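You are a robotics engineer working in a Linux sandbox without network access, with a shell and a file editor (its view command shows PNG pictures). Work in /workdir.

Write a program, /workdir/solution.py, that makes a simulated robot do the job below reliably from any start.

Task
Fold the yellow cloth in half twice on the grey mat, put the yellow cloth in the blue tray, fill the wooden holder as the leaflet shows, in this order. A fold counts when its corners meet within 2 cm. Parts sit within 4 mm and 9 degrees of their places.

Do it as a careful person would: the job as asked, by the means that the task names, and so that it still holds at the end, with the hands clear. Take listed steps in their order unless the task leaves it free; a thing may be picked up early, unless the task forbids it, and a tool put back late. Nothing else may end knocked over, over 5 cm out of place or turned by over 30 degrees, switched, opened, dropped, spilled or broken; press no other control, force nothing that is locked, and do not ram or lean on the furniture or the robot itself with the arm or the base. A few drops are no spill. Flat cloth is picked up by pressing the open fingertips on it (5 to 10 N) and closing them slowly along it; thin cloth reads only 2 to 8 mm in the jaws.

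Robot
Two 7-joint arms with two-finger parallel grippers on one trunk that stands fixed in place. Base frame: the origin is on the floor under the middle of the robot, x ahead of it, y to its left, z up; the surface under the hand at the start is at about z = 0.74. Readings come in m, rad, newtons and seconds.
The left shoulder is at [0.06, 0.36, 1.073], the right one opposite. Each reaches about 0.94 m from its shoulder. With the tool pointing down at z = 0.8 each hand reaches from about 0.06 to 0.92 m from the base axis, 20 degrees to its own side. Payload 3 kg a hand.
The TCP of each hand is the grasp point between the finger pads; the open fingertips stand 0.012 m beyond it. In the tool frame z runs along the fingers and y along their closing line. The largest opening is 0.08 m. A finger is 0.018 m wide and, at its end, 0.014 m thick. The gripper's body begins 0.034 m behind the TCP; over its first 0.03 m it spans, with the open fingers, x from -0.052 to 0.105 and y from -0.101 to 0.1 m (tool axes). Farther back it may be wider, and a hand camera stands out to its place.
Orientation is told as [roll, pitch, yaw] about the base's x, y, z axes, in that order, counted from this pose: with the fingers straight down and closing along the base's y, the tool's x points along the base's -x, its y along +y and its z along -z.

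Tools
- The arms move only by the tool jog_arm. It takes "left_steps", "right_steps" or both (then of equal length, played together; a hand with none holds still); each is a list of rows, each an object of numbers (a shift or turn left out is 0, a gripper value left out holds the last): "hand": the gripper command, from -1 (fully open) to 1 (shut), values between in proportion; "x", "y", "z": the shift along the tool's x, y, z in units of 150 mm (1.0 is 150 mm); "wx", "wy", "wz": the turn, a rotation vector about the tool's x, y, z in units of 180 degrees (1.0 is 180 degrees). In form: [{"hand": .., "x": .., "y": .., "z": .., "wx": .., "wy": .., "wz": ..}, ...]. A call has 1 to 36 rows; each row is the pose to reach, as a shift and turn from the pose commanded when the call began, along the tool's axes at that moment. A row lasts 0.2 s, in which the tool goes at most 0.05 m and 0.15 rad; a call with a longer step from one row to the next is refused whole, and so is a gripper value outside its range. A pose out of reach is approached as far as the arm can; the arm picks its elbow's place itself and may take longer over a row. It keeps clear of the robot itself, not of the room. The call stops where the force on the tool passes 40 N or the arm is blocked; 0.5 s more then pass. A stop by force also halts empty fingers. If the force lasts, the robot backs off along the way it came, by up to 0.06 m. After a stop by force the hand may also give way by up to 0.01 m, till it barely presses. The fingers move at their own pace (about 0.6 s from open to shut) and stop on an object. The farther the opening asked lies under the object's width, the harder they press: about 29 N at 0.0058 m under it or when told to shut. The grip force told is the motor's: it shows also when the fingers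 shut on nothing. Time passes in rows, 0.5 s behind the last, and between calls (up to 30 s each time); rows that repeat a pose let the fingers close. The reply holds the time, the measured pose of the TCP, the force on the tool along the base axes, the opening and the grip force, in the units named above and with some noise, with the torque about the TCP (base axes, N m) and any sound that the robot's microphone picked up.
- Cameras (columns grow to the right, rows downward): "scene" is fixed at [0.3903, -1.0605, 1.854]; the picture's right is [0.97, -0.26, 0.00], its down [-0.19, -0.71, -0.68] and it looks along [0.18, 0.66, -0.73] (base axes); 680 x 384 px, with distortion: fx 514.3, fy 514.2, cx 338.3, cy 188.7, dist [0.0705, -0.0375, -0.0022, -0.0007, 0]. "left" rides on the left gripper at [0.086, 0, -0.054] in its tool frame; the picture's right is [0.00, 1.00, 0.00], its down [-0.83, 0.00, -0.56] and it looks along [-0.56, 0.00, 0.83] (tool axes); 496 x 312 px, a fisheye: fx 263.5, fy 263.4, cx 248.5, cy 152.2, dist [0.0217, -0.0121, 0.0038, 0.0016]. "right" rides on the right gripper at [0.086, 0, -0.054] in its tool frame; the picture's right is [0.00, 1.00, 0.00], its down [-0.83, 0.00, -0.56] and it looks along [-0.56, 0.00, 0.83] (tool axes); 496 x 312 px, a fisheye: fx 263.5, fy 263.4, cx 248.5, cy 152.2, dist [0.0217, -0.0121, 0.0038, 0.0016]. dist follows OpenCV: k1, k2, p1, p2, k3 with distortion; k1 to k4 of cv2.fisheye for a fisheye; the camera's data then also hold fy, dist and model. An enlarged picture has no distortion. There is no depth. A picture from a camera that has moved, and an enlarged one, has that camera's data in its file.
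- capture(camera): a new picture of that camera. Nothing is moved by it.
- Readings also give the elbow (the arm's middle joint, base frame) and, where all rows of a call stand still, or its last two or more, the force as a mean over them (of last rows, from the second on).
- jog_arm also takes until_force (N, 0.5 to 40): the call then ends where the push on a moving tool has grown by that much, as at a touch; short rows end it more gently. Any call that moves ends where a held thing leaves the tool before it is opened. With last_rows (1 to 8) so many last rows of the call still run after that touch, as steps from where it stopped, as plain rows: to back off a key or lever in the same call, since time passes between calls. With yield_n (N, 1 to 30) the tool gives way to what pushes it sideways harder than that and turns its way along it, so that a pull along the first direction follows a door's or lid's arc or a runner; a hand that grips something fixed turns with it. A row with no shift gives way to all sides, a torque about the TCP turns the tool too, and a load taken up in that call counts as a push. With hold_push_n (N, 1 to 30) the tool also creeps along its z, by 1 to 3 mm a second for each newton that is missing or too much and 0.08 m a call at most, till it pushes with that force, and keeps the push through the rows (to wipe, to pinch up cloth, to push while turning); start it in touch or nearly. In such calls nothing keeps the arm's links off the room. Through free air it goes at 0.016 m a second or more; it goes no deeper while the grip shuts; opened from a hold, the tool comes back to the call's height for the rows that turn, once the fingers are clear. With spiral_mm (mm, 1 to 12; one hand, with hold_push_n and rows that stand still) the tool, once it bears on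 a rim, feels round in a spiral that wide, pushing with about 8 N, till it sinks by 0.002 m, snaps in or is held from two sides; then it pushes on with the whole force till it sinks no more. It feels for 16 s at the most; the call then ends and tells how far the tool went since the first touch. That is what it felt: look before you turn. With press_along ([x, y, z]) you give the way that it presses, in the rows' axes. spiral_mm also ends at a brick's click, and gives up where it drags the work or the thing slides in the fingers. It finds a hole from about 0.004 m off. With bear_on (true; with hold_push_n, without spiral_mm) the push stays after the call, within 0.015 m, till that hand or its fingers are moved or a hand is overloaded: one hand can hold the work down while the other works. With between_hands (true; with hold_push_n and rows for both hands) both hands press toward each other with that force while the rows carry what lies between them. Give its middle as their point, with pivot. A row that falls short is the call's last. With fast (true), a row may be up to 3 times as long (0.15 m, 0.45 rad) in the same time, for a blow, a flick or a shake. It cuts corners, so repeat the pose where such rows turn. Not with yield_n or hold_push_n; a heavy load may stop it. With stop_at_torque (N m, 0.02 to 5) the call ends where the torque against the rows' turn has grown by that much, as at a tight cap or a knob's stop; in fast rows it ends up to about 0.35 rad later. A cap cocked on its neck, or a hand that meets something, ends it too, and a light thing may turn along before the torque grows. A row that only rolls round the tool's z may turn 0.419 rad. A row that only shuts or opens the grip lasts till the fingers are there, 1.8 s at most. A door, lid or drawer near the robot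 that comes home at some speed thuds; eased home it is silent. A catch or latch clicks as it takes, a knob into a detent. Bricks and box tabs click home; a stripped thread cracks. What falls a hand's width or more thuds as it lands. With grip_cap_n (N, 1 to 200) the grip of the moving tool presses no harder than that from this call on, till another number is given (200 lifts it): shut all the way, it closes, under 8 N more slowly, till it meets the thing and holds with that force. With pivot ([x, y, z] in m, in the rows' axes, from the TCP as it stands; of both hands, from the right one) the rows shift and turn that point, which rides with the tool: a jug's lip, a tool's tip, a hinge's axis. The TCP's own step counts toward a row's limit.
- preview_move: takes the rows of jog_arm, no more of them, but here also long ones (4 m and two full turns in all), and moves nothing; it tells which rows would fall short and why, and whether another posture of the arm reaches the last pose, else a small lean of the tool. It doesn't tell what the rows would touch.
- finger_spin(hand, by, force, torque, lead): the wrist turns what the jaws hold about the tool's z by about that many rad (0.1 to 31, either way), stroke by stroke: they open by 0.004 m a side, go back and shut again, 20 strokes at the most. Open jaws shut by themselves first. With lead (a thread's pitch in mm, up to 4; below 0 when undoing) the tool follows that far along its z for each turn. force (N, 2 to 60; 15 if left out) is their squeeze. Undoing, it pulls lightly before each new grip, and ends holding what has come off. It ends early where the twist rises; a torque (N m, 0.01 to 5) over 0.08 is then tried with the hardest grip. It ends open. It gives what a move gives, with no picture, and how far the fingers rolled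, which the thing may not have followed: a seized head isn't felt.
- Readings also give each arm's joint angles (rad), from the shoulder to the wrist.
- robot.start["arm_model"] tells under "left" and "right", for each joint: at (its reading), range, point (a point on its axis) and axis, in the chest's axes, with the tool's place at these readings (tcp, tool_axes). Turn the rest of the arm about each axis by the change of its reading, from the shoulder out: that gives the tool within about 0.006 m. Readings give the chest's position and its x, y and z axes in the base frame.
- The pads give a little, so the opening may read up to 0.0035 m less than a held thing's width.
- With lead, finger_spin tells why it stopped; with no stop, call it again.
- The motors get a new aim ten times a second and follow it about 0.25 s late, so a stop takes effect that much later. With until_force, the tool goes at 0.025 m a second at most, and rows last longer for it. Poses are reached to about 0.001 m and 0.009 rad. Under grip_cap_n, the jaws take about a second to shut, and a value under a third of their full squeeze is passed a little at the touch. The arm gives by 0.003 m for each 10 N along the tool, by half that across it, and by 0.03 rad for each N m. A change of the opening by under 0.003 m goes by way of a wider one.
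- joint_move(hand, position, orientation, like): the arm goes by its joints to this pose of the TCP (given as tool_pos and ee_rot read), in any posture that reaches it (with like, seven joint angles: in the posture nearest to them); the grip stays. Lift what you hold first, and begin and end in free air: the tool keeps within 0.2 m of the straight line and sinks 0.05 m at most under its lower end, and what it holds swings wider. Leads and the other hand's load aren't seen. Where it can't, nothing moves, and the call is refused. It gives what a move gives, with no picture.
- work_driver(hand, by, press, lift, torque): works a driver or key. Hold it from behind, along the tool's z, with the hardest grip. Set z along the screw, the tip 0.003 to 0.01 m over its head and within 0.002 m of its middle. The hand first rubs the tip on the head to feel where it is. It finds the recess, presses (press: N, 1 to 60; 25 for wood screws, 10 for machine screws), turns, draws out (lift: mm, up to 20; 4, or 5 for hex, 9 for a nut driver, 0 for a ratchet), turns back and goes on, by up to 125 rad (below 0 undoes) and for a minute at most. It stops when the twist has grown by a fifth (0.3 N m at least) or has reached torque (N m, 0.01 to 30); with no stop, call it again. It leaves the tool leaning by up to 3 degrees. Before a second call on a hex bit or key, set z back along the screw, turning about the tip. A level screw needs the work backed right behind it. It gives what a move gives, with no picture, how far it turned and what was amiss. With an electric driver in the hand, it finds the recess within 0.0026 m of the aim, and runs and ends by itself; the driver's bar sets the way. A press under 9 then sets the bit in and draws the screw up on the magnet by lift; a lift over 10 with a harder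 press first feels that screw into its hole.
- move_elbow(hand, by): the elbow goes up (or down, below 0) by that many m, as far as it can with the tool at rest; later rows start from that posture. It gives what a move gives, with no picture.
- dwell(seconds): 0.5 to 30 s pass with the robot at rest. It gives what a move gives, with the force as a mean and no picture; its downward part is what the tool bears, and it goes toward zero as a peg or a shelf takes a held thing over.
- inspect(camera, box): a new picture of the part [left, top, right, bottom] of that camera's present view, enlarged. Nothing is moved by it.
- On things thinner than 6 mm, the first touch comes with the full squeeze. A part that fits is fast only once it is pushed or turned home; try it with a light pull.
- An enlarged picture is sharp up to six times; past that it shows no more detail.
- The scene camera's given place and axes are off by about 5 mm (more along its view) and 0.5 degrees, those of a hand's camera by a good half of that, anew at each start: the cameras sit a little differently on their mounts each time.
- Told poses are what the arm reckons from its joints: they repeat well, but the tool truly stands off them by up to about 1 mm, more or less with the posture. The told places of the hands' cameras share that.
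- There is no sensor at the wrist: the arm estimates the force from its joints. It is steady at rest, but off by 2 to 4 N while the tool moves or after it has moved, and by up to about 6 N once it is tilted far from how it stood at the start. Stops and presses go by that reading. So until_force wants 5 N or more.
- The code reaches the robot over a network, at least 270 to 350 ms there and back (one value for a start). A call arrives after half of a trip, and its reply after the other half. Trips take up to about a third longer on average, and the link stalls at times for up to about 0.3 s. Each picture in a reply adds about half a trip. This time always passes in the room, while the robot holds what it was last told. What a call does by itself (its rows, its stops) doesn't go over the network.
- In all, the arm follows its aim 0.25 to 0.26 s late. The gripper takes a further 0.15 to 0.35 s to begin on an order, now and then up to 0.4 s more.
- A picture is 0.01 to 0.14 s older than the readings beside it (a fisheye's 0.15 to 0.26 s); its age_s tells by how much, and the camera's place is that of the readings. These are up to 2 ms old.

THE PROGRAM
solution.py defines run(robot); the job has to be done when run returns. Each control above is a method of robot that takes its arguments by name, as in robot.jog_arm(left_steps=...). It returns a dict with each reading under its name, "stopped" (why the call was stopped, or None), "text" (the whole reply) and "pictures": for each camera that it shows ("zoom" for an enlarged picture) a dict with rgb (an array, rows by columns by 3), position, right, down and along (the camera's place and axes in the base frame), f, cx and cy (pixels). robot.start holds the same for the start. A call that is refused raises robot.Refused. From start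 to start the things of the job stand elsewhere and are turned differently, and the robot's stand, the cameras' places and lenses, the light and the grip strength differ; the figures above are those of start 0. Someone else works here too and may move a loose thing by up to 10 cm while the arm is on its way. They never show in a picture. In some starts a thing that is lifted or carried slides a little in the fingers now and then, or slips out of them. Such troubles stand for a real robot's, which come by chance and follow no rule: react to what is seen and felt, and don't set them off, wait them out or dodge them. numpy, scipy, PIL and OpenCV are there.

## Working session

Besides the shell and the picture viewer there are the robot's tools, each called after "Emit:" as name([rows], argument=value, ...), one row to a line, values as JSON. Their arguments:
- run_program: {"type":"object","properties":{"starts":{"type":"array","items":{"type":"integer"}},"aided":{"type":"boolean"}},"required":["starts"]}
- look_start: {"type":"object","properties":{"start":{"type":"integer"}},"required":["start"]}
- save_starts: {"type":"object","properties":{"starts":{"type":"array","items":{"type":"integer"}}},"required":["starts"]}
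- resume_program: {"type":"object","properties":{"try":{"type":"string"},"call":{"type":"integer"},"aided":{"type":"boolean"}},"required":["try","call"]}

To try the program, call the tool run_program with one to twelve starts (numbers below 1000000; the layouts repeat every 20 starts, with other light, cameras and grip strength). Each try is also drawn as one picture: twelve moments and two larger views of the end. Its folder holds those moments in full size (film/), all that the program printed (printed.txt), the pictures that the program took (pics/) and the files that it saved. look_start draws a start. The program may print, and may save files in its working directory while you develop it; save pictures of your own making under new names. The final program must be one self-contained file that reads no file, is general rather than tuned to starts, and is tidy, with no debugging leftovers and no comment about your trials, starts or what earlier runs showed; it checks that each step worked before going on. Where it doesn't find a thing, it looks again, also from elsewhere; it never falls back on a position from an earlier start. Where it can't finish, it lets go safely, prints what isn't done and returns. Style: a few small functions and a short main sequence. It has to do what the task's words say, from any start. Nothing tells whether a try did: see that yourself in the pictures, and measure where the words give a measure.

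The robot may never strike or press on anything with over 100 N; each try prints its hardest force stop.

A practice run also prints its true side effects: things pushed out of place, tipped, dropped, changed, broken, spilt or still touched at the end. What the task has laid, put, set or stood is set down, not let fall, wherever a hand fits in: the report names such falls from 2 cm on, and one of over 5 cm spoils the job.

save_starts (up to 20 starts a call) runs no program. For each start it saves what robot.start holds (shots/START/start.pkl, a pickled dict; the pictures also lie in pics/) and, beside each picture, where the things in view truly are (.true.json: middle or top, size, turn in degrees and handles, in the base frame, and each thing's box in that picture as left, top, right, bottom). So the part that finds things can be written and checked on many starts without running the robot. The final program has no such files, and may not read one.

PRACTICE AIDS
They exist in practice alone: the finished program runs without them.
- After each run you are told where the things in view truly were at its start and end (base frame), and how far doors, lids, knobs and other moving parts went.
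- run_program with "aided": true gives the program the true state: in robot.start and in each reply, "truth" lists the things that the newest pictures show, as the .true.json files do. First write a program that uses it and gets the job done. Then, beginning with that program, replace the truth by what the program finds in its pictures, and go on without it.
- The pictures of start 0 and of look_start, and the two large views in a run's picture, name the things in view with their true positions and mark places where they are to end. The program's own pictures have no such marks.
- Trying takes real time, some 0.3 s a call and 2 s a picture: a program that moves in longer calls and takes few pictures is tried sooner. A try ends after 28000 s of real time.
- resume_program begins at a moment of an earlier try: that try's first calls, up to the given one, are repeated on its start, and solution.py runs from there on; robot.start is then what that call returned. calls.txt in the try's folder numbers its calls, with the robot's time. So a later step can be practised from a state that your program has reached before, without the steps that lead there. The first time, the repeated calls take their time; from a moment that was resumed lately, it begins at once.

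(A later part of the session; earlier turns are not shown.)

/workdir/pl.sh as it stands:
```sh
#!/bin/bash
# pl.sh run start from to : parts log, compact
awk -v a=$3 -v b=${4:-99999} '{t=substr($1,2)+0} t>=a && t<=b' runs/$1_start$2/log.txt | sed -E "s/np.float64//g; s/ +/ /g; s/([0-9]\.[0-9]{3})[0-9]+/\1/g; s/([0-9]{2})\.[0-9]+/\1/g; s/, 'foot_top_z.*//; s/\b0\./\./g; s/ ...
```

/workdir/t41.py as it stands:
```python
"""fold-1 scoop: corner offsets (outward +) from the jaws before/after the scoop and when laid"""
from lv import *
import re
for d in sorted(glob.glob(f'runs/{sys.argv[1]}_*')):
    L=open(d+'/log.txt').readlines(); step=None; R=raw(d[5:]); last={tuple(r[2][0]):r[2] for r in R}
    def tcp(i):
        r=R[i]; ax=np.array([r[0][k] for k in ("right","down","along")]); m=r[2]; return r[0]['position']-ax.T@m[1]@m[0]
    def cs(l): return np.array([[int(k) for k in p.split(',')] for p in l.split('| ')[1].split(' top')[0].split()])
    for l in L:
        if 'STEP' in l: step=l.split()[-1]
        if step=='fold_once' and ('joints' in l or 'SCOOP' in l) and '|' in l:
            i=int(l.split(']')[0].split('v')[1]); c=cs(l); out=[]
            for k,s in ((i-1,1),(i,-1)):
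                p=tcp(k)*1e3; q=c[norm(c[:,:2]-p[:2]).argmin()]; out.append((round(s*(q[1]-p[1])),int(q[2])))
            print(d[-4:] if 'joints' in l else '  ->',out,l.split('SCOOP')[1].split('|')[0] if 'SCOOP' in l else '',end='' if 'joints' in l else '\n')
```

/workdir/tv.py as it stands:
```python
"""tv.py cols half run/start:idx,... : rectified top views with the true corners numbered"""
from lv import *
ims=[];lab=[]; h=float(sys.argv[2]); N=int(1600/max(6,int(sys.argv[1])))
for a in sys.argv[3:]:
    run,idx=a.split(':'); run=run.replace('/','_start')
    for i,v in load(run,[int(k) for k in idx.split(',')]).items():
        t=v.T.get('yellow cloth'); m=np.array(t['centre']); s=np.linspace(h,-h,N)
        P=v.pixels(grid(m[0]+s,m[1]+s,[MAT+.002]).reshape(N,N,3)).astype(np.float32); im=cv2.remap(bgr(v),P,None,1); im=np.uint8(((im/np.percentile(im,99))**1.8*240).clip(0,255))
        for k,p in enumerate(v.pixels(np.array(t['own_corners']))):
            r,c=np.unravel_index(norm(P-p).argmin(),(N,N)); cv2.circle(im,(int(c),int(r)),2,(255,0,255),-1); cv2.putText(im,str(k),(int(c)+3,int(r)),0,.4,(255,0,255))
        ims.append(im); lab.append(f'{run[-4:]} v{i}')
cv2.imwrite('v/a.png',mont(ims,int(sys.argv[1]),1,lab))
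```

Emit:
run_program(starts=[2400,2421,2402,2403,2405,2408,2430,2411,2413,2414,2415,2416], aided=true)

```text
start 2400: the program ran to its end; ended at 616 s after 299 calls; force stops 0; side effects: none; picture: runs/051_start2400/film.png
truly, at the start (base frame, m): yellow cloth middle [0.63, 0.097, 0.755], its own corners [[0.652, 0.12, 0.741], [0.682, 0.06, 0.741], [0.52, 0.056, 0.741], [0.588, 0.225, 0.743]], 27% lying open; grey mat top [0.78, 0.045, 0.74], turned -90.0 degrees; cloth tray top [0.591, 0.392, 0.744], turned -106.0 degrees; finger cot jar middle [0.632, -0.468, 0.769], turned -78.0 degrees; cleaner bottle middle [0.516, -0.148, 0.79], turned -97.0 degrees; oil bottle middle [0.49, -0.287, 0.787], turned -133.0 degrees; dusting brush middle [0.547, -0.328, 0.787], turned -91.0 degrees; deburring stone middle [0.575, -0.149, 0.777], turned -40.0 degrees; wooden holder middle [0.705, -0.285, 0.754], turned -90.0 degrees; blue tray middle [0.591, 0.392, 0.754], turned -106.0 degrees
truly, at the end (base frame, m): yellow cloth middle [0.592, 0.395, 0.748], its own corners [[0.505, 0.348, 0.745], [0.503, 0.36, 0.759], [0.504, 0.351, 0.751], [0.507, 0.346, 0.746]], 27% lying open; grey mat top [0.78, 0.045, 0.74], turned -90.0 degrees; cloth tray top [0.591, 0.392, 0.744], turned -106.0 degrees; finger cot jar middle [0.704, -0.234, 0.775], turned -91.0 degrees; cleaner bottle middle [0.726, -0.298, 0.796], turned -91.0 degrees; oil bottle middle [0.728, -0.351, 0.793], turned -89.0 degrees; dusting brush middle [0.678, -0.352, 0.793], turned -92.0 degrees; deburring stone middle [0.675, -0.297, 0.783], turned 89.0 degrees; blue tray middle [0.591, 0.392, 0.754], turned -106.0 degrees

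start 2421: the program ran to its end; ended at 602 s after 310 calls; force stops 0; side effects: none; picture: runs/051_start2421/film.png
truly, at the start (base frame, m): yellow cloth middle [0.671, 0.027, 0.755], its own corners [[0.684, 0.049, 0.741], [0.73, -0.003, 0.741], [0.573, -0.042, 0.741], [0.593, 0.153, 0.741]], 33% lying open; grey mat top [0.83, 0.045, 0.74], turned -90.0 degrees; cloth tray top [0.809, 0.371, 0.744], turned -60.0 degrees; finger cot jar middle [0.766, -0.073, 0.769], turned 50.0 degrees; cleaner bottle middle [0.549, -0.289, 0.79], turned 106.0 degrees; oil bottle middle [0.519, -0.123, 0.787], turned -96.0 degrees; dusting brush middle [0.633, -0.369, 0.787], turned -100.0 degrees; deburring stone middle [0.546, -0.211, 0.777], turned -104.0 degrees; wooden holder middle [0.755, -0.285, 0.754], turned -90.0 degrees; blue tray middle [0.809, 0.371, 0.754], turned -60.0 degrees
truly, at the end (base frame, m): yellow cloth middle [0.811, 0.373, 0.748], its own corners [[0.788, 0.276, 0.745], [0.781, 0.284, 0.762], [0.784, 0.278, 0.751], [0.792, 0.278, 0.752]], 27% lying open; grey mat top [0.83, 0.045, 0.74], turned -90.0 degrees; cloth tray top [0.809, 0.371, 0.744], turned -60.0 degrees; finger cot jar middle [0.755, -0.232, 0.775], turned -89.0 degrees; cleaner bottle middle [0.777, -0.298, 0.796], turned -91.0 degrees; oil bottle middle [0.779, -0.352, 0.793], turned -89.0 degrees; dusting brush middle [0.728, -0.352, 0.793], turned -100.0 degrees; deburring stone middle [0.725, -0.298, 0.783], turned -90.0 degrees

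start 2402: the program ran to its end; ended at 754 s after 376 calls; force stops 0; side effects: none; picture: runs/051_start2402/film.png
truly, at the start (base frame, m): yellow cloth middle [0.775, 0.117, 0.758], its own corners [[0.789, 0.141, 0.745], [0.832, 0.084, 0.741], [0.676, 0.083, 0.741], [0.699, 0.249, 0.742]], 34% lying open; grey mat top [0.93, 0.095, 0.74], turned -90.0 degrees; cloth tray top [0.784, 0.411, 0.744], turned -67.0 degrees; finger cot jar middle [0.678, -0.414, 0.769], turned 155.0 degrees; cleaner bottle middle [0.667, -0.159, 0.79], turned 149.0 degrees; oil bottle middle [0.81, -0.374, 0.787], turned -108.0 degrees; dusting brush middle [0.653, -0.237, 0.787], turned -105.0 degrees; deburring stone middle [0.745, -0.16, 0.777], turned -38.0 degrees; blue tray middle [0.784, 0.411, 0.754], turned -67.0 degrees; wooden holder middle [0.855, -0.235, 0.754], turned -90.0 degrees
truly, at the end (base frame, m): yellow cloth middle [0.781, 0.416, 0.748], its own corners [[0.748, 0.322, 0.745], [0.741, 0.331, 0.759], [0.746, 0.324, 0.751], [0.749, 0.321, 0.748]], 27% lying open; grey mat top [0.93, 0.095, 0.74], turned -90.0 degrees; cloth tray top [0.784, 0.411, 0.744], turned -67.0 degrees; finger cot jar middle [0.856, -0.183, 0.775], turned -91.0 degrees; cleaner bottle middle [0.877, -0.246, 0.796], turned -92.0 degrees; oil bottle middle [0.879, -0.3, 0.793], turned -89.0 degrees; dusting brush middle [0.829, -0.301, 0.793], turned -79.0 degrees; deburring stone middle [0.826, -0.246, 0.783], turned 90.0 degrees
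Trying again: the oil bottle slipped
Trying again: the finger cot jar slipped
Trying again: the dusting brush slipped

start 2403: the program ran to its end; ended at 1508 s after 721 calls; force stops 0; side effects: none; picture: runs/051_start2403/film.png
truly, at the start (base frame, m): yellow cloth middle [0.722, 0.027, 0.757], its own corners [[0.718, 0.045, 0.741], [0.781, 0.016, 0.741], [0.678, -0.082, 0.741], [0.595, 0.093, 0.742]], 31% lying open; grey mat top [0.88, 0.045, 0.74], turned -90.0 degrees; cloth tray top [0.845, 0.363, 0.744], turned -110.0 degrees; finger cot jar middle [0.654, -0.267, 0.769], turned 81.0 degrees; cleaner bottle middle [0.592, -0.069, 0.79], turned -98.0 degrees; oil bottle middle [0.709, -0.173, 0.787], turned 44.0 degrees; dusting brush middle [0.686, -0.36, 0.787], turned -86.0 degrees; deburring stone middle [0.594, -0.198, 0.777], turned -65.0 degrees; blue tray middle [0.845, 0.363, 0.754], turned -110.0 degrees; wooden holder middle [0.805, -0.285, 0.754], turned -90.0 degrees
truly, at the end (base frame, m): yellow cloth middle [0.846, 0.369, 0.749], its own corners [[0.761, 0.32, 0.745], [0.761, 0.336, 0.745], [0.757, 0.321, 0.754], [0.755, 0.326, 0.745]], 26% lying open; grey mat top [0.88, 0.045, 0.74], turned -90.0 degrees; cloth tray top [0.845, 0.363, 0.744], turned -110.0 degrees; finger cot jar middle [0.806, -0.234, 0.775], turned -87.0 degrees; cleaner bottle middle [0.826, -0.298, 0.796], turned -92.0 degrees; oil bottle middle [0.828, -0.351, 0.793], turned -92.0 degrees; dusting brush middle [0.778, -0.352, 0.793], turned -87.0 degrees; deburring stone middle [0.775, -0.298, 0.783], turned 90.0 degrees
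Trying again: the cloth is not in the fingers
Trying again: the cloth is not in the fingers

start 2405: the program ran to its end; ended at 687 s after 342 calls; force stops 0; side effects: none; picture: runs/051_start2405/film.png
truly, at the start (base frame, m): yellow cloth middle [0.725, 0.081, 0.757], its own corners [[0.713, 0.115, 0.745], [0.777, 0.083, 0.741], [0.685, -0.024, 0.741], [0.592, 0.135, 0.742]], 30% lying open; grey mat top [0.83, 0.045, 0.74], turned -90.0 degrees; cloth tray top [0.794, 0.265, 0.744], turned -90.0 degrees; finger cot jar middle [0.604, -0.414, 0.769], turned -152.0 degrees; cleaner bottle middle [0.625, -0.064, 0.79], turned 98.0 degrees; oil bottle middle [0.596, -0.239, 0.787], turned 154.0 degrees; dusting brush middle [0.55, -0.321, 0.787], turned -109.0 degrees; deburring stone middle [0.652, -0.243, 0.777], turned -70.0 degrees; wooden holder middle [0.755, -0.285, 0.754], turned -90.0 degrees; blue tray middle [0.794, 0.265, 0.754], turned -90.0 degrees
truly, at the end (base frame, m): yellow cloth middle [0.798, 0.265, 0.748], its own corners [[0.726, 0.195, 0.745], [0.727, 0.201, 0.757], [0.726, 0.195, 0.749], [0.727, 0.197, 0.748]], 26% lying open; grey mat top [0.83, 0.045, 0.74], turned -90.0 degrees; cloth tray top [0.794, 0.265, 0.744], turned -90.0 degrees; finger cot jar middle [0.755, -0.233, 0.775], turned -90.0 degrees; cleaner bottle middle [0.778, -0.298, 0.796], turned -89.0 degrees; oil bottle middle [0.78, -0.353, 0.793], turned -87.0 degrees; dusting brush middle [0.728, -0.354, 0.793], turned -108.0 degrees; deburring stone middle [0.725, -0.299, 0.783], turned -89.0 degrees

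start 2408: the program ran to its end; ended at 647 s after 336 calls; force stops 0; side effects: none; picture: runs/051_start2408/film.png
truly, at the start (base frame, m): yellow cloth middle [0.729, 0.059, 0.759], its own corners [[0.727, 0.076, 0.741], [0.78, 0.031, 0.741], [0.643, -0.009, 0.741], [0.636, 0.174, 0.742]], 32% lying open; grey mat top [0.88, -0.005, 0.74], turned -90.0 degrees; cloth tray top [0.856, 0.309, 0.744], turned -110.0 degrees; finger cot jar middle [0.745, -0.555, 0.769], turned 74.0 degrees; cleaner bottle middle [0.795, -0.193, 0.79], turned -109.0 degrees; oil bottle middle [0.703, -0.251, 0.787], turned -80.0 degrees; dusting brush middle [0.63, -0.351, 0.787], turned -70.0 degrees; deburring stone middle [0.635, -0.225, 0.777], turned -59.0 degrees; wooden holder middle [0.805, -0.335, 0.754], turned -90.0 degrees; blue tray middle [0.856, 0.309, 0.754], turned -110.0 degrees
truly, at the end (base frame, m): yellow cloth middle [0.859, 0.298, 0.748], its own corners [[0.766, 0.267, 0.745], [0.771, 0.269, 0.76], [0.763, 0.267, 0.751], [0.767, 0.265, 0.749]], 26% lying open; grey mat top [0.88, -0.005, 0.74], turned -90.0 degrees; cloth tray top [0.856, 0.309, 0.744], turned -110.0 degrees; finger cot jar middle [0.803, -0.282, 0.775], turned -91.0 degrees; cleaner bottle middle [0.826, -0.347, 0.796], turned -91.0 degrees; oil bottle middle [0.828, -0.401, 0.793], turned -90.0 degrees; dusting brush middle [0.778, -0.401, 0.793], turned -70.0 degrees; deburring stone middle [0.774, -0.348, 0.783], turned -90.0 degrees

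start 2430: the program ran to its end; ended at 648 s after 314 calls; force stops 1, the hardest at 40 N; side effects: none; picture: runs/051_start2430/film.png
truly, at the start (base frame, m): yellow cloth middle [0.545, 0.014, 0.757], its own corners [[0.543, 0.034, 0.741], [0.598, 0.002, 0.741], [0.456, -0.066, 0.741], [0.435, 0.106, 0.741]], 31% lying open; grey mat top [0.73, 0.045, 0.74], turned -90.0 degrees; cloth tray top [0.653, 0.371, 0.744], turned -89.0 degrees; finger cot jar middle [0.489, -0.409, 0.769], turned -170.0 degrees; cleaner bottle middle [0.465, -0.264, 0.79], turned -43.0 degrees; oil bottle middle [0.421, -0.466, 0.787], turned 9.0 degrees; dusting brush middle [0.538, -0.342, 0.787], turned -114.0 degrees; deburring stone middle [0.567, -0.164, 0.777], turned -81.0 degrees; wooden holder middle [0.655, -0.285, 0.754], turned -90.0 degrees; blue tray middle [0.653, 0.371, 0.754], turned -89.0 degrees; leaflet middle [0.913, -0.302, 0.873], turned -98.0 degrees
truly, at the end (base frame, m): yellow cloth middle [0.654, 0.373, 0.748], its own corners [[0.582, 0.308, 0.747], [0.58, 0.312, 0.76], [0.58, 0.307, 0.75], [0.583, 0.305, 0.748]], 26% lying open; grey mat top [0.73, 0.045, 0.74], turned -90.0 degrees; cloth tray top [0.653, 0.371, 0.744], turned -89.0 degrees; finger cot jar middle [0.655, -0.232, 0.775], turned -92.0 degrees; cleaner bottle middle [0.678, -0.297, 0.796], turned -91.0 degrees; oil bottle middle [0.678, -0.35, 0.793], turned -92.0 degrees; dusting brush middle [0.628, -0.351, 0.793], turned -115.0 degrees; deburring stone middle [0.624, -0.296, 0.783], turned 90.0 degrees; blue tray middle [0.653, 0.371, 0.754], turned -89.0 degrees; wooden holder middle [0.655, -0.285, 0.754], turned -90.0 degrees

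start 2411: the program ran to its end; ended at 923 s after 503 calls; force stops 0; side effects: none; picture: runs/051_start2411/film.png
truly, at the start (base frame, m): yellow cloth middle [0.706, 0.113, 0.756], its own corners [[0.694, 0.14, 0.742], [0.77, 0.111, 0.741], [0.669, -0.006, 0.741], [0.577, 0.174, 0.742]], 33% lying open; grey mat top [0.83, 0.045, 0.74], turned -90.0 degrees; cloth tray top [0.708, 0.39, 0.744], turned -66.0 degrees; finger cot jar middle [0.576, -0.437, 0.769], turned -43.0 degrees; cleaner bottle middle [0.676, -0.075, 0.79], turned -157.0 degrees; oil bottle middle [0.582, -0.301, 0.787], turned -56.0 degrees; dusting brush middle [0.665, -0.337, 0.787], turned -80.0 degrees; deburring stone middle [0.578, -0.233, 0.777], turned -74.0 degrees; blue tray middle [0.708, 0.39, 0.754], turned -66.0 degrees; wooden holder middle [0.755, -0.285, 0.754], turned -90.0 degrees
truly, at the end (base frame, m): yellow cloth middle [0.711, 0.392, 0.748], its own corners [[0.674, 0.3, 0.745], [0.675, 0.306, 0.759], [0.672, 0.301, 0.752], [0.678, 0.299, 0.748]], 27% lying open; grey mat top [0.83, 0.045, 0.74], turned -90.0 degrees; cloth tray top [0.708, 0.39, 0.744], turned -66.0 degrees; finger cot jar middle [0.754, -0.234, 0.775], turned -89.0 degrees; cleaner bottle middle [0.776, -0.297, 0.796], turned -91.0 degrees; oil bottle middle [0.777, -0.353, 0.793], turned -91.0 degrees; dusting brush middle [0.725, -0.351, 0.793], turned -72.0 degrees; deburring stone middle [0.725, -0.297, 0.783], turned -91.0 degrees; blue tray middle [0.708, 0.39, 0.754], turned -66.0 degrees
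Trying again: the dusting brush is nowhere to be seen
Trying again: the dusting brush is nowhere to be seen
Trying again: the dusting brush is nowhere to be seen
Trying again: the dusting brush is nowhere to be seen
Trying again: the dusting brush is nowhere to be seen
Trying again: the dusting brush is nowhere to be seen
Trying again: the dusting brush is nowhere to be seen
Trying again: the dusting brush is nowhere to be seen
Trying again: the dusting brush is nowhere to be seen
Not done: the dusting brush is not in the holder

start 2413: the program ran to its end; ended at 683 s after 341 calls; force stops 0; side effects: none; picture: runs/051_start2413/film.png
truly, at the start (base frame, m): yellow cloth middle [0.697, 0.046, 0.755], its own corners [[0.72, 0.073, 0.741], [0.754, 0.01, 0.741], [0.593, -0.029, 0.741], [0.623, 0.179, 0.741]], 35% lying open; grey mat top [0.88, 0.045, 0.74], turned -90.0 degrees; cloth tray top [0.738, 0.367, 0.744], turned -68.0 degrees; finger cot jar middle [0.614, -0.264, 0.769], turned 45.0 degrees; cleaner bottle middle [0.683, -0.125, 0.79], turned 150.0 degrees; oil bottle middle [0.623, -0.446, 0.787], turned 80.0 degrees; dusting brush middle [0.69, -0.34, 0.787], turned -122.0 degrees; deburring stone middle [0.694, -0.272, 0.777], turned -91.0 degrees; blue tray middle [0.738, 0.367, 0.754], turned -68.0 degrees
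truly, at the end (base frame, m): yellow cloth middle [0.739, 0.373, 0.748], its own corners [[0.696, 0.288, 0.745], [0.699, 0.285, 0.761], [0.701, 0.281, 0.75], [0.703, 0.284, 0.746]], 26% lying open; grey mat top [0.88, 0.045, 0.74], turned -90.0 degrees; cloth tray top [0.738, 0.367, 0.744], turned -68.0 degrees; finger cot jar middle [0.804, -0.233, 0.775], turned -90.0 degrees; cleaner bottle middle [0.826, -0.298, 0.796], turned -91.0 degrees; oil bottle middle [0.828, -0.351, 0.793], turned -91.0 degrees; dusting brush middle [0.778, -0.351, 0.793], turned -121.0 degrees; deburring stone middle [0.775, -0.296, 0.783], turned 89.0 degrees

start 2414: the program ran to its end; ended at 640 s after 323 calls; force stops 0; side effects: none; picture: runs/051_start2414/film.png
truly, at the start (base frame, m): yellow cloth middle [0.652, 0.016, 0.756], its own corners [[0.652, 0.034, 0.741], [0.718, 0.004, 0.741], [0.604, -0.085, 0.741], [0.513, 0.068, 0.742]], 29% lying open; grey mat top [0.78, -0.005, 0.74], turned -90.0 degrees; cloth tray top [0.613, 0.374, 0.744], turned -119.0 degrees; finger cot jar middle [0.672, -0.162, 0.769], turned 56.0 degrees; cleaner bottle middle [0.592, -0.477, 0.79], turned -169.0 degrees; oil bottle middle [0.543, -0.37, 0.787], turned -104.0 degrees; dusting brush middle [0.599, -0.278, 0.787], turned -119.0 degrees; deburring stone middle [0.494, -0.225, 0.777], turned -92.0 degrees; wooden holder middle [0.705, -0.335, 0.754], turned -90.0 degrees; blue tray middle [0.613, 0.374, 0.754], turned -119.0 degrees; leaflet middle [0.885, -0.303, 0.873], turned -90.0 degrees
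truly, at the end (base frame, m): yellow cloth middle [0.62, 0.382, 0.748], its own corners [[0.638, 0.291, 0.745], [0.637, 0.286, 0.758], [0.636, 0.284, 0.746], [0.646, 0.289, 0.747]], 27% lying open; grey mat top [0.78, -0.005, 0.74], turned -90.0 degrees; cloth tray top [0.613, 0.374, 0.744], turned -119.0 degrees; finger cot jar middle [0.707, -0.284, 0.775], turned -90.0 degrees; cleaner bottle middle [0.728, -0.347, 0.796], turned -89.0 degrees; oil bottle middle [0.728, -0.401, 0.793], turned -89.0 degrees; dusting brush middle [0.678, -0.402, 0.793], turned -123.0 degrees; deburring stone middle [0.675, -0.348, 0.783], turned -90.0 degrees; blue tray middle [0.613, 0.374, 0.754], turned -119.0 degrees; wooden holder middle [0.705, -0.335, 0.754], turned -90.0 degrees

start 2415: the program ran to its end; ended at 625 s after 326 calls; force stops 0; side effects: none; picture: runs/051_start2415/film.png
truly, at the start (base frame, m): yellow cloth middle [0.681, 0.092, 0.758], its own corners [[0.69, 0.121, 0.741], [0.765, 0.07, 0.741], [0.619, -0.011, 0.741], [0.578, 0.2, 0.742]], 32% lying open; grey mat top [0.83, 0.045, 0.74], turned -90.0 degrees; cloth tray top [0.727, 0.331, 0.744], turned -121.0 degrees; finger cot jar middle [0.65, -0.524, 0.769], turned 171.0 degrees; cleaner bottle middle [0.683, -0.083, 0.79], turned -46.0 degrees; oil bottle middle [0.541, -0.344, 0.787], turned -150.0 degrees; dusting brush middle [0.525, -0.208, 0.787], turned -92.0 degrees; deburring stone middle [0.555, -0.129, 0.777], turned -72.0 degrees; wooden holder middle [0.755, -0.285, 0.754], turned -90.0 degrees; blue tray middle [0.727, 0.331, 0.754], turned -121.0 degrees
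truly, at the end (base frame, m): yellow cloth middle [0.737, 0.336, 0.75], its own corners [[0.749, 0.242, 0.745], [0.749, 0.24, 0.753], [0.749, 0.236, 0.747], [0.753, 0.242, 0.746]], 26% lying open; grey mat top [0.83, 0.045, 0.74], turned -90.0 degrees; cloth tray top [0.727, 0.331, 0.744], turned -121.0 degrees; finger cot jar middle [0.753, -0.232, 0.775], turned -91.0 degrees; cleaner bottle middle [0.778, -0.297, 0.796], turned -92.0 degrees; oil bottle middle [0.778, -0.351, 0.793], turned -91.0 degrees; dusting brush middle [0.729, -0.352, 0.793], turned -122.0 degrees; deburring stone middle [0.724, -0.297, 0.783], turned -90.0 degrees

start 2416: the program ran to its end; ended at 810 s after 378 calls; force stops 0; side effects: none; picture: runs/051_start2416/film.png
truly, at the start (base frame, m): yellow cloth middle [0.607, -0.014, 0.756], its own corners [[0.604, 0.008, 0.741], [0.661, -0.028, 0.741], [0.534, -0.109, 0.741], [0.497, 0.073, 0.742]], 29% lying open; grey mat top [0.78, -0.005, 0.74], turned -90.0 degrees; cloth tray top [0.63, 0.327, 0.744], turned -78.0 degrees; finger cot jar middle [0.653, -0.475, 0.769], turned 14.0 degrees; cleaner bottle middle [0.552, -0.192, 0.79], turned -171.0 degrees; oil bottle middle [0.464, -0.518, 0.787], turned 0.0 degrees; dusting brush middle [0.614, -0.318, 0.787], turned -117.0 degrees; deburring stone middle [0.51, -0.255, 0.777], turned -47.0 degrees; wooden holder middle [0.705, -0.335, 0.754], turned -90.0 degrees; blue tray middle [0.63, 0.327, 0.754], turned -78.0 degrees
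truly, at the end (base frame, m): yellow cloth middle [0.631, 0.333, 0.748], its own corners [[0.579, 0.249, 0.745], [0.573, 0.258, 0.759], [0.576, 0.25, 0.749], [0.576, 0.249, 0.747]], 26% lying open; grey mat top [0.78, -0.005, 0.74], turned -90.0 degrees; cloth tray top [0.63, 0.327, 0.744], turned -78.0 degrees; finger cot jar middle [0.706, -0.283, 0.775], turned -85.0 degrees; cleaner bottle middle [0.727, -0.348, 0.796], turned -91.0 degrees; oil bottle middle [0.729, -0.402, 0.793], turned -92.0 degrees; dusting brush middle [0.679, -0.402, 0.793], turned -116.0 degrees; deburring stone middle [0.673, -0.348, 0.783], turned 90.0 degrees; blue tray middle [0.63, 0.327, 0.754], turned -78.0 degrees; wooden holder middle [0.704, -0.335, 0.754], turned -90.0 degrees
Trying again: the cleaner bottle slipped
Trying again: the deburring stone slipped
Trying again: the deburring stone slipped
```

```bash
cd /workdir; python3 sm.py 051 | cut -c1-600; python3 rel2.py 051; python3 t41.py 051; grep STOP runs/051_start2430/log.txt | cut -c1-420; ./pl.sh 051 2411 640 760 | head -30
```

```text
2400 v12:o0.27 SP v17:o0.69 SW v18:o0.8 F1 w1.8/1.6 v33:(2,11,294) TU v35:(2,12,293) F2 w2.4/2.3 UNWIND@343 v52:(3,6,17) ST w5.0 v60:(3,7,20)
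2402 v12:o0.34 SP v17:o0.7 SW v18:o0.8 F1 w1.6/1.6 v33:(3,12,297) TU v35:(4,13,297) F2 w2.4/2.4 v52:(2,4,17) ST w4.0 v60:(3,5,18) STOP@443 !oil_bottle_slipped STOP@548 !finger_cot_jar_slipped STOP@656 !dusting_brush_slipped UNWIND@678
2403 v15:o0.31 SP v20:o0.84 SW v21:o0.86 F1 w1.5/1.5 v36:(33,36,296) SP v41:o0.76 SW v42:o0.77 F1 w1.9/1.9 UNWIND@466 v57:(9,10,302) TU v59:(8,9,300) F2 w2.5/2.5 SHORT@536 v72:(3,5,52) SP STOP@587 !cloth_is_not_in_the v76:(11,13,248) SP STOP@648 STOP@649 SHORT@669 v81:o0.43 SP STOP@712 !cloth_is_not_in_the SHORT@737 v87:(19,29,189) GA v92:o0.3 SP v101:o0.7 SW v102:o0.75 SW v103:o0.79 SP v108:o0.88 SW v109:o0.89 SW v110:o0.97 F1 w1.5/1.9 v125:(10,12,298) TU v127:(10,12,295) F2 w1.5/2.5 w2.5/2.5 v148:(8,11,17) ST w3.4 v156:(8,10,18) STOP@1457
2405 v15:o0.3 SP v20:o0.84 SW v25:o0.86 F1 w2.0/2.0 v40:(5,12,293) TU v42:(6,13,290) F2 w2.3/2.3 v59:(2,7,18) ST w5.5 v67:(2,4,13) STOP@644
2408 v12:o0.32 SP v21:o0.84 SW v22:o0.85 F1 w1.7/2.0 v37:(2,11,293) TU v39:(2,13,293) F2 w2.4/2.4 v56:(5,6,13) ST w4.0 w4.2 v66:(5,5,16)
2411 v9:o0.33 SP v14:o0.78 SW v15:o1.0 F1 w2.1/2.1 v30:(5,11,297) TU v32:(6,10,296) F2 w2.7/2.7 UNWIND@325 v49:(5,7,15) ST w4.5 v57:(5,7,15) STOP@534 !dusting_brush_is_nowhere_to !dusting_brush_is_nowhere_to !dusting_brush_is_nowhere_to !dusting_brush_is_nowhere_to !dusting_brush_is_nowhere_to !dusting_brush_is_nowhere_to !dusting_brush_is_nowhere_to !dusting_brush_is_nowhere_to !dusting_brush_is_nowhere_to
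2413 v9:o0.35 SP v14:o0.85 SW v19:o0.89 F1 w1.8/1.7 v34:(6,11,296) TU v36:(5,10,294) F2 w2.9/2.2 v53:(6,8,18) ST w3.6 v61:(5,8,17) STOP@634
2414 v9:o0.29 SP v18:o0.83 SW v19:o0.89 F1 w1.8/1.8 v34:(5,13,296) TU v36:(5,12,295) F2 w2.7/2.4 UNWIND@376 v53:(7,9,13) ST w5.1 v61:(7,8,15) STOP@596
2415 v15:o0.32 SP v20:o0.82 SW v21:o0.84 F1 w1.6/1.9 v38:(7,7,295) TU v40:(6,7,294) F2 w2.9/2.2 v57:(3,5,10) ST w3.8 v65:(4,6,8)
2416 STOP@42 !cleaner_bottle_slipped v8:o0.29 SP v13:o0.98 STOP@160 !deburring_stone_slipped v16:o0.98 SW v17:o0.99 STOP@216 !deburring_stone_slipped v24:o0.99 UNWIND@322 v32:o0.99 F1 w1.9/1.9 v49:(7,10,297) TU v51:(7,12,293) F2 w2.5/2.5 v66:(2,2,16) ST w4.3 v74:(2,4,18) UNWIND@607
2421 v12:o0.33 SP v17:o0.79 SW v18:o0.79 F1 w1.8/2.1 v33:(6,12,293) TU v35:(6,12,291) F2 w2.9/2.3 v52:(5,6,17) ST w4.2 v60:(7,8,20)
2430 v9:o0.31 SP v14:o0.87 SW STOP@146 v15:o0.86 F1 w2.0/1.7 v30:(3,14,290) TU v32:(4,13,290) F2 w2.6/2.6 UNWIND@332 v49:(4,5,13) ST w4.3 UNWIND@396 v57:(3,4,14) STOP@632 UNWIND@642
fold1 L | R: laid>opened>end
2400  12, -3,21 >   0,  0, 3 >   0,  1, 2 |  12, -4,19 >  -2,  4,11 >  -2,  4,10
2402  10, -2,22 >   0,  3, 2 >   0,  3, 1 |  10,  3,21 >  -3,  7, 9 >  -3,  7, 9
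2403   7, -6,14 >   0, -8, 2 >  -1, -9, 3 |  14, -5,20 >   5, -8, 7 >   6, -8, 7
2405  14,  1,23 >   2,  4, 2 >   2,  4, 2 |  15, -3,24 >   2,  2,13 >   2,  3,11
2408  14,  1,17 >   1, -1, 2 >   1, -1, 2 |  17,  2,20 >   7,  0, 9 >   7,  0, 9
2411  11, -3,23 >  -1, -4, 5 >  -1, -4, 3 |  18, -1,15 >   8, -1, 6 >   8, -1, 7
2413   7, -9,13 >  -3, -5, 1 >  -2, -6, 1 |  19, -5,20 >   8, -3, 8 >   7, -3, 8
2414  13, -1,24 >  -2, -6, 3 >  -2, -5, 1 |  17, -3,21 >   9, -4,10 >   9, -4, 9
2415  17,  6,17 >   5,  4, 0 >   6,  3, 1 |  16,  1,13 >   5,  2, 6 >   5,  1, 5
2416  13,  0,23 >   4,  2, 7 >   4,  3, 5 |  14, -1,21 >   1,  6, 9 >   1,  6, 8
2421  11,  9,21 >  -2,  4, 8 >  -1,  3, 5 |  13, -1,22 >   3, -3,14 >   3, -3,11
2430  13, -1,21 >   2, -1, 3 >   2, -1, 2 |  15, -4,23 >   1, -2,14 >   0, -1,14
fold2 laid|opened|end
2400  -3, -3, 1  14,  2,22  13, -1,24 |  -2, -2, 1   8,  4,14   0,  1, 7 |  -2, -2, 1   8,  4,13   0,  1, 6 =17
2402   1, -2, 6  16,  1,17  15, -2,20 |   0, -1, 2  10,  3,12   4, -1,11 |   1, -1, 2  11,  3,13   3, -1, 6 =17
2403 -11,-10, 6   3,  2,22   1, -8,31 | -12,-10, 4  -8,  1, 3 -12, -4,14 | -12,-11, 2  -8,  0, 2 -12, -4,12 =17
2405   1,  1, 4  23, -5, 6  19, -2,24 |   1,  1, 1  11,  0, 3  11,  0,20 |   1,  1, 1   7,  3, 3   4, -1,18 =18
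2408  -2, -2, 6  11, -5,22  10,  0,24 |  -3, -2, 5   2, -2,14  -3,  3, 9 |  -2, -2, 4   3, -1,13  -2,  3, 7 =13
2411  -5, -4, 5   9, -3,25   9,-11,26 |  -5, -4, 3  -3,  0, 7   0, -7,15 |  -5, -4, 3  -3,  0, 6   0, -6,14 =15
2413  -5, -5, 1   6, -3,23   6, -7,24 |  -5, -4, 1 -10, -1, 6  -5, -5,18 |  -5, -4, 1 -10, -1, 6  -5, -4,17 =18
2414  -8, -7, 3   9,  1,22   8, -7,28 |  -8, -6, 2  -5,  3, 3  -5, -2,11 |  -8, -6, 2  -5,  3, 3  -6, -2,11 =13
2415  -1, -3, 1  11,  1,24  11, -4,26 |  -1, -3, 1  -3,  3, 3  -2, -1,10 |  -1, -3, 1  -3,  3, 3  -2, -1,10 =10
2416   0,  0, 4  17,  2,22  15,  1,25 |   0,  1, 2   7,  1,14  -1,  0, 3 |   0,  1, 2   7,  2,14  -1,  0, 3 =16
2421   0, -6, 6  12, -3,21  13, -3,22 |   0, -6, 5   1,  0, 6   5, -1,17 |   0, -5, 5   1,  0, 6   5, -1,16 =17
2430  -3, -5, 6  12, -1,20  12,  0,22 |  -4, -3, 1  -2,  1, 3   1,  0,14 |  -4, -3, 1  -2,  1, 3   1,  0,13 =13
stow laid|opened|end
2400  -2, -2, 3   6,  6, 6   1,  1, 5 |  -2, -2, 3   7,  8, 5   2,  4, 4 |  -1, -3, 1  11,  6,14   2,  2, 6 =20
2402  -1, -2, 3   3,  6, 5   0,  0, 4 |  -1, -2, 3   7,  6, 7   1,  2, 3 |  -1, -1, 3   9,  6,14   2,  2, 6 =18
2403 -12, -9, 7  -6,  0,15 -11, -7,16 | -14, -7,14 -10,  0,21 -11, -4,25 | -15, -6, 0 -12,  2, 0 -15, -2, 9 =18
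2405   1,  0, 2   1, -1, 4   2, -2, 5 |   2,  0, 0  -2, -1, 3   5, -1, 7 |   2, -1, 3   0,  0, 4   6, -1,12 =13
2408  -3, -3, 4   0, -5, 8  -1,  1, 9 |  -2, -3, 3   2, -3, 8   1,  3, 8 |  -2, -2, 4   4, -4,15  -1,  3, 6 =16
2411  -4, -5, 3   0, -1, 7  -1, -3, 7 |  -3, -3, 1   1,  2, 4   3, -3, 6 |  -3, -3, 3   2,  1, 7   5, -3,14 =15
2413  -6, -5, 3  -8, -3,10  -6, -3,11 |  -7, -6, 3  -7, -4,13  -4, -3,16 |  -6, -5, 1  -8, -2, 5  -4, -2,16 =17
2414  -9, -6, 5  -2,  1,10  -4, -1,14 |  -7, -5, 9   2,  5,15   1,  3,18 |  -8, -2, 2  -2,  7, 1  -2,  5,13 =15
2415  -3, -3, 3  -2,  1,10  -2, -1,11 |  -4, -3, 3  -1,  3,12   0,  0,12 |  -3, -2, 1  -3,  5, 2  -1,  2, 8 =8
2416   0,  2, 4   5,  4, 6   0,  1, 7 |   0,  2, 4   8,  4, 8   1,  3, 6 |   1,  3, 2  10,  4,14   2,  3, 4 =18
2421  -3, -4, 0  -1, -1, 5   4,  3, 7 |  -1, -4, 1   2,  3, 3  10,  2, 9 |   0, -4, 7   4,  2, 6  10,  2,17 =20
2430  -4, -3, 4  -2, -2, 8  -1, -1, 9 |  -3, -2, 4  -2,  0, 8   3,  0,10 |  -3, -1, 1  -1,  2, 3   4,  2,13 =14
2400 [(16, 0), (19, 7)]   -> [(8, 32), (14, 30)]  [0.0018, 0.0016] 
2402 [(19, 0), (12, 9)]   -> [(11, 33), (6, 31)]  [0.0016, 0.0016] 
2403 [(20, -1), (17, 9)]   -> [(12, 34), (11, 32)]  [0.0015, 0.0015] 
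2403 [(21, -4), (23, -1)]   -> [(9, 33), (12, 34)]  [0.0019, 0.0019] 
2403 [(9, 1), (20, 1)]   -> [(2, 25), (12, 31)]  [0.0015, 0.0019] 
2405 [(20, 0), (18, 7)]   -> [(9, 34), (9, 34)]  [0.002, 0.002] 
2408 [(18, -1), (15, 10)]   -> [(12, 30), (10, 32)]  [0.0017, 0.002] 
2411 [(20, 2), (12, 12)]   -> [(10, 35), (9, 29)]  [0.0021, 0.0021] 
2413 [(14, -2), (20, 11)]   -> [(5, 29), (17, 30)]  [0.0018, 0.0017] 
2414 [(20, -4), (17, 8)]   -> [(10, 35), (11, 31)]  [0.0018, 0.0018] 
2415 [(21, -1), (15, 3)]   -> [(17, 31), (5, 26)]  [0.0016, 0.0019] 
2416 [(20, -2), (14, 9)]   -> [(11, 35), (9, 32)]  [0.0019, 0.0019] 
2421 [(19, -1), (15, 11)]   -> [(11, 31), (10, 32)]  [0.0018, 0.0021] 
2430 [(15, 1), (16, 10)]   -> [(8, 32), (8, 33)]  [0.002, 0.0017] 
[146 v14] STOP stopped in row 5 (left hand): the force on the tool passed its limit at 40 N (the readings {'hold_push_n': 9, 'bear_on': True} [([-0.232, 0.525, 0.45, 2.442, -0.799, 0.309, -0.494], [-0.234, 0.524, 0.452, 2.443, -0.798, 0.312, -0.497], [0.4861, 0.2019, 0.754], [0.4856, 0.202, 0.7543], [1.7, 2.6, 3.4], [1.1, 0.5, 0.5])]
[632 v82] STOP stopped in row 3 (right hand): it sank and bears again, or is held from two sides; the com {'hold_push_n': 7, 'spiral_mm': 5, 'press_along': [0.20650342239906025, -4.901589833950684e-17, 0.9784458781851325]} [([2.128, -0.742, -2.197, 2.183, -0.897, 0.522, -0.234], [2.169, -0.791, -2.251, 2.161, -0.948, 0.487, -0.204], [0.6286, -0.3514, 0.8319], [0.6309, -0.3489, 0.8102], [0.2, 0.9, -0.4], [-0.8, 0.9, 1
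[640 v98] seen brush [ .728 -.358 .787 0 0 0 ] .13 err [ 3. -7.1]
[650 v102] seen brush [ .727 -.360 .787 0 0 0 ] .12 err [ 2.2 -9.4]
[659 v106] seen brush [ .727 -.356 .787 0 0 0 ] .19 err [ 2.6 -5.7]
[659 v106] TROUBLE the brush is nowhere to be seen
[667 v107] seen brush [ .730 -.324 .751 103 90. 0 ] .13 err [ 5.2 26]
[676 v111] seen brush [ .727 -.356 .787 0 0 0 ] .13 err [ 2.3 -5.6]
[687 v115] seen brush [ .726 -.359 .787 0 0 0 ] .13 err [ 1.2 -8.6]
[696 v119] seen brush [ .727 -.357 .787 0 0 0 ] .18 err [ 2.4 -6.3]
[696 v119] TROUBLE the brush is nowhere to be seen
[705 v120] seen brush [ .727 -.354 .787 0 0 0 ] .12 err [ 2.1 -3. ]
[714 v124] seen brush [ .727 -.356 .787 0 0 0 ] .13 err [ 2.6 -5.9]
[724 v128] seen brush [ .726 -.358 .787 0 0 0 ] .12 err [ 1.1 -7.3]
[733 v132] seen brush [ .728 -.357 .787 0 0 0 ] .19 err [ 3. -6.4]
[733 v132] TROUBLE the brush is nowhere to be seen
[741 v133] seen brush [ .726 -.354 .787 0 0 0 ] .12 err [ 1.8 -3. ]
[750 v137] seen brush [ .728 -.358 .787 0 0 0 ] .13 err [ 3.4 -7.1]
[760 v141] seen brush [ .725 -.359 .787 0 0 0 ] .12 err [ .6 -8.1]
```

```bash
cd /workdir && W=200 ./pl.sh 051 2403 200 330 | grep -v "seen"| cut -c1-170; W=420 ./pl.sh 051 2403 515 560 | grep -v seen; python3 tv.py 7 0.2 051/2403:20,21,30,32,33,34,36,59,69,70,71,72,148,156
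```

```text
[204 v20] LOOK [.269 .297] .072 | 566,192,1 636,-92,10 812,-37,28 808,243,5 top 29 open .84 d 185 247 377
[204 v20] STEP sweep
[222 v20] swept .3 [1.7, .6, 10]
[224 v20] LAG [[.001, -.001, .004, -.0, .25, -.055], [.0, .0, .0, .0, .0, .0]] [] {left: array([ .638, .188, .812 , -75, .111, .028, .08 ]), right: array([ .707, -.082 , 
[230 v21] LOOK [.266 .302] .073 | 565,190,1 633,-96,9 808,-40,21 807,243,5 top 23 open .86 d 184 248 381
[230 v21] STEP fold_once
[250 v23] pressed [(.002), (.002)] [-.552, .73, .686, 2.236, -.913, .464, -.717]
[252 v25] slid -.013 | 518,242,-1 517,-49,9 704,-37,20 768,240,5 top 22 open .88 d 188 250 383
[258 v27] joints [[-2.126, .318], [-.473, -.101]] [(-.006), (-.005)] | 518,242,-1 517,-49,9 704,-37,20 768,240,5 top 22 open .88 d 188 250 383
[267 v29] SCOOP [.001, .001] | 527,234,34 530,-43,32 704,-37,20 768,240,5 top 34 open .86 d 175 243 371
[273 v29] pull .255 [-.1 .7] [.001, .001]
[274 v29] pull .26 [.1 .1] [.001, .001]
[275 v29] pull .265 [.7 1.5] [.001, .001]
[276 v29] pull .27 [.1 .4] [.001, .001]
[278 v29] pull .274 [-1.2 2. ] [.001, .001]
[285 v31] drawn .013 | 720,245,176 721,-51,177 516,-53,-24 528,242,-25 top 177 open .7 d 278 287 413
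[287 v33] drawn -.003 | 721,244,190 720,-52,190 547,-57,3 539,237,4 top 190 open .62 d 255 260 395
[295 v34] laid [ .546 .225 .554 -.049] | 556,236,24 565,-59,24 550,-58,2 544,237,1 top 24 open .47 d 26 27 298
[298 v35] opened | 552,233,30 564,-52,25 550,-57,2 542,238,2 top 30 open .46 d 27 30 295
[309 v36] LOOK [.135 .309] .039 | 573,236,22 554,-31,22 550,-57,2 543,239,2 top 22 open .46 d 33 36 296
[309 v36] STEP spread
[326 v38] PINCH [.003, .002] | 594,239,55 590,-26,31 574,-54,6 557,236,4 top 55 open .4 d 41 63 298
[330 v38] pull .243 [ .1 -.1] [.003, .002]
[515 v63] slid -.012 | 824,160,1 528,169,2 520,169,6 816,163,3 top 11 open .52 d 9 9 304
[522 v65] joints [[-1.03, -.433], [-.417, .035]] [(-.004), (-.004)] | 824,160,1 528,169,2 520,169,6 816,163,3 top 11 open .52 d 9 9 304
[530 v67] SCOOP [.002, .002] | 824,160,1 536,166,23 532,163,33 816,163,3 top 33 open .5 d 9 11 294
[535 v67] LAG [[.058, .002, .122, .171, -10, -2.206], [.053, -.001, .111, -.178, -8.978, 1.98]] [left hand out of reach, approached as far as the arm can: row 9 (row 9: the arm would meet the other arm; short by .014 m and .017 rad)] {left: array([ .68 , .156, 1.08 , -90. , 0 , -5. , 0 ]), right: array([ .68 , .034, 1.08 , 90. , 0 , 5. , 0 ])} [[-.096, .241, .452, 2.154, -.204, .599, -1.079], [.365, .473, .286, 1.744
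[536 v67] SHORT [[.058, .002, .122, .17, -10, -2.206], [.054, -.001, .11, -.233, -9.09, 1.971]]
[542 v69] drawn -.057 | 647,166,1 720,168,163 720,167,174 649,166,3 top 174 open .21 d 3 11 188
[550 v70] laid [.6 .153 .604 .031] | 647,166,1 614,166,19 611,163,29 648,166,2 top 29 open .21 d 1 11 46
[553 v71] opened | 647,166,1 599,164,9 598,164,14 648,166,3 top 19 open .21 d 2 5 51
```

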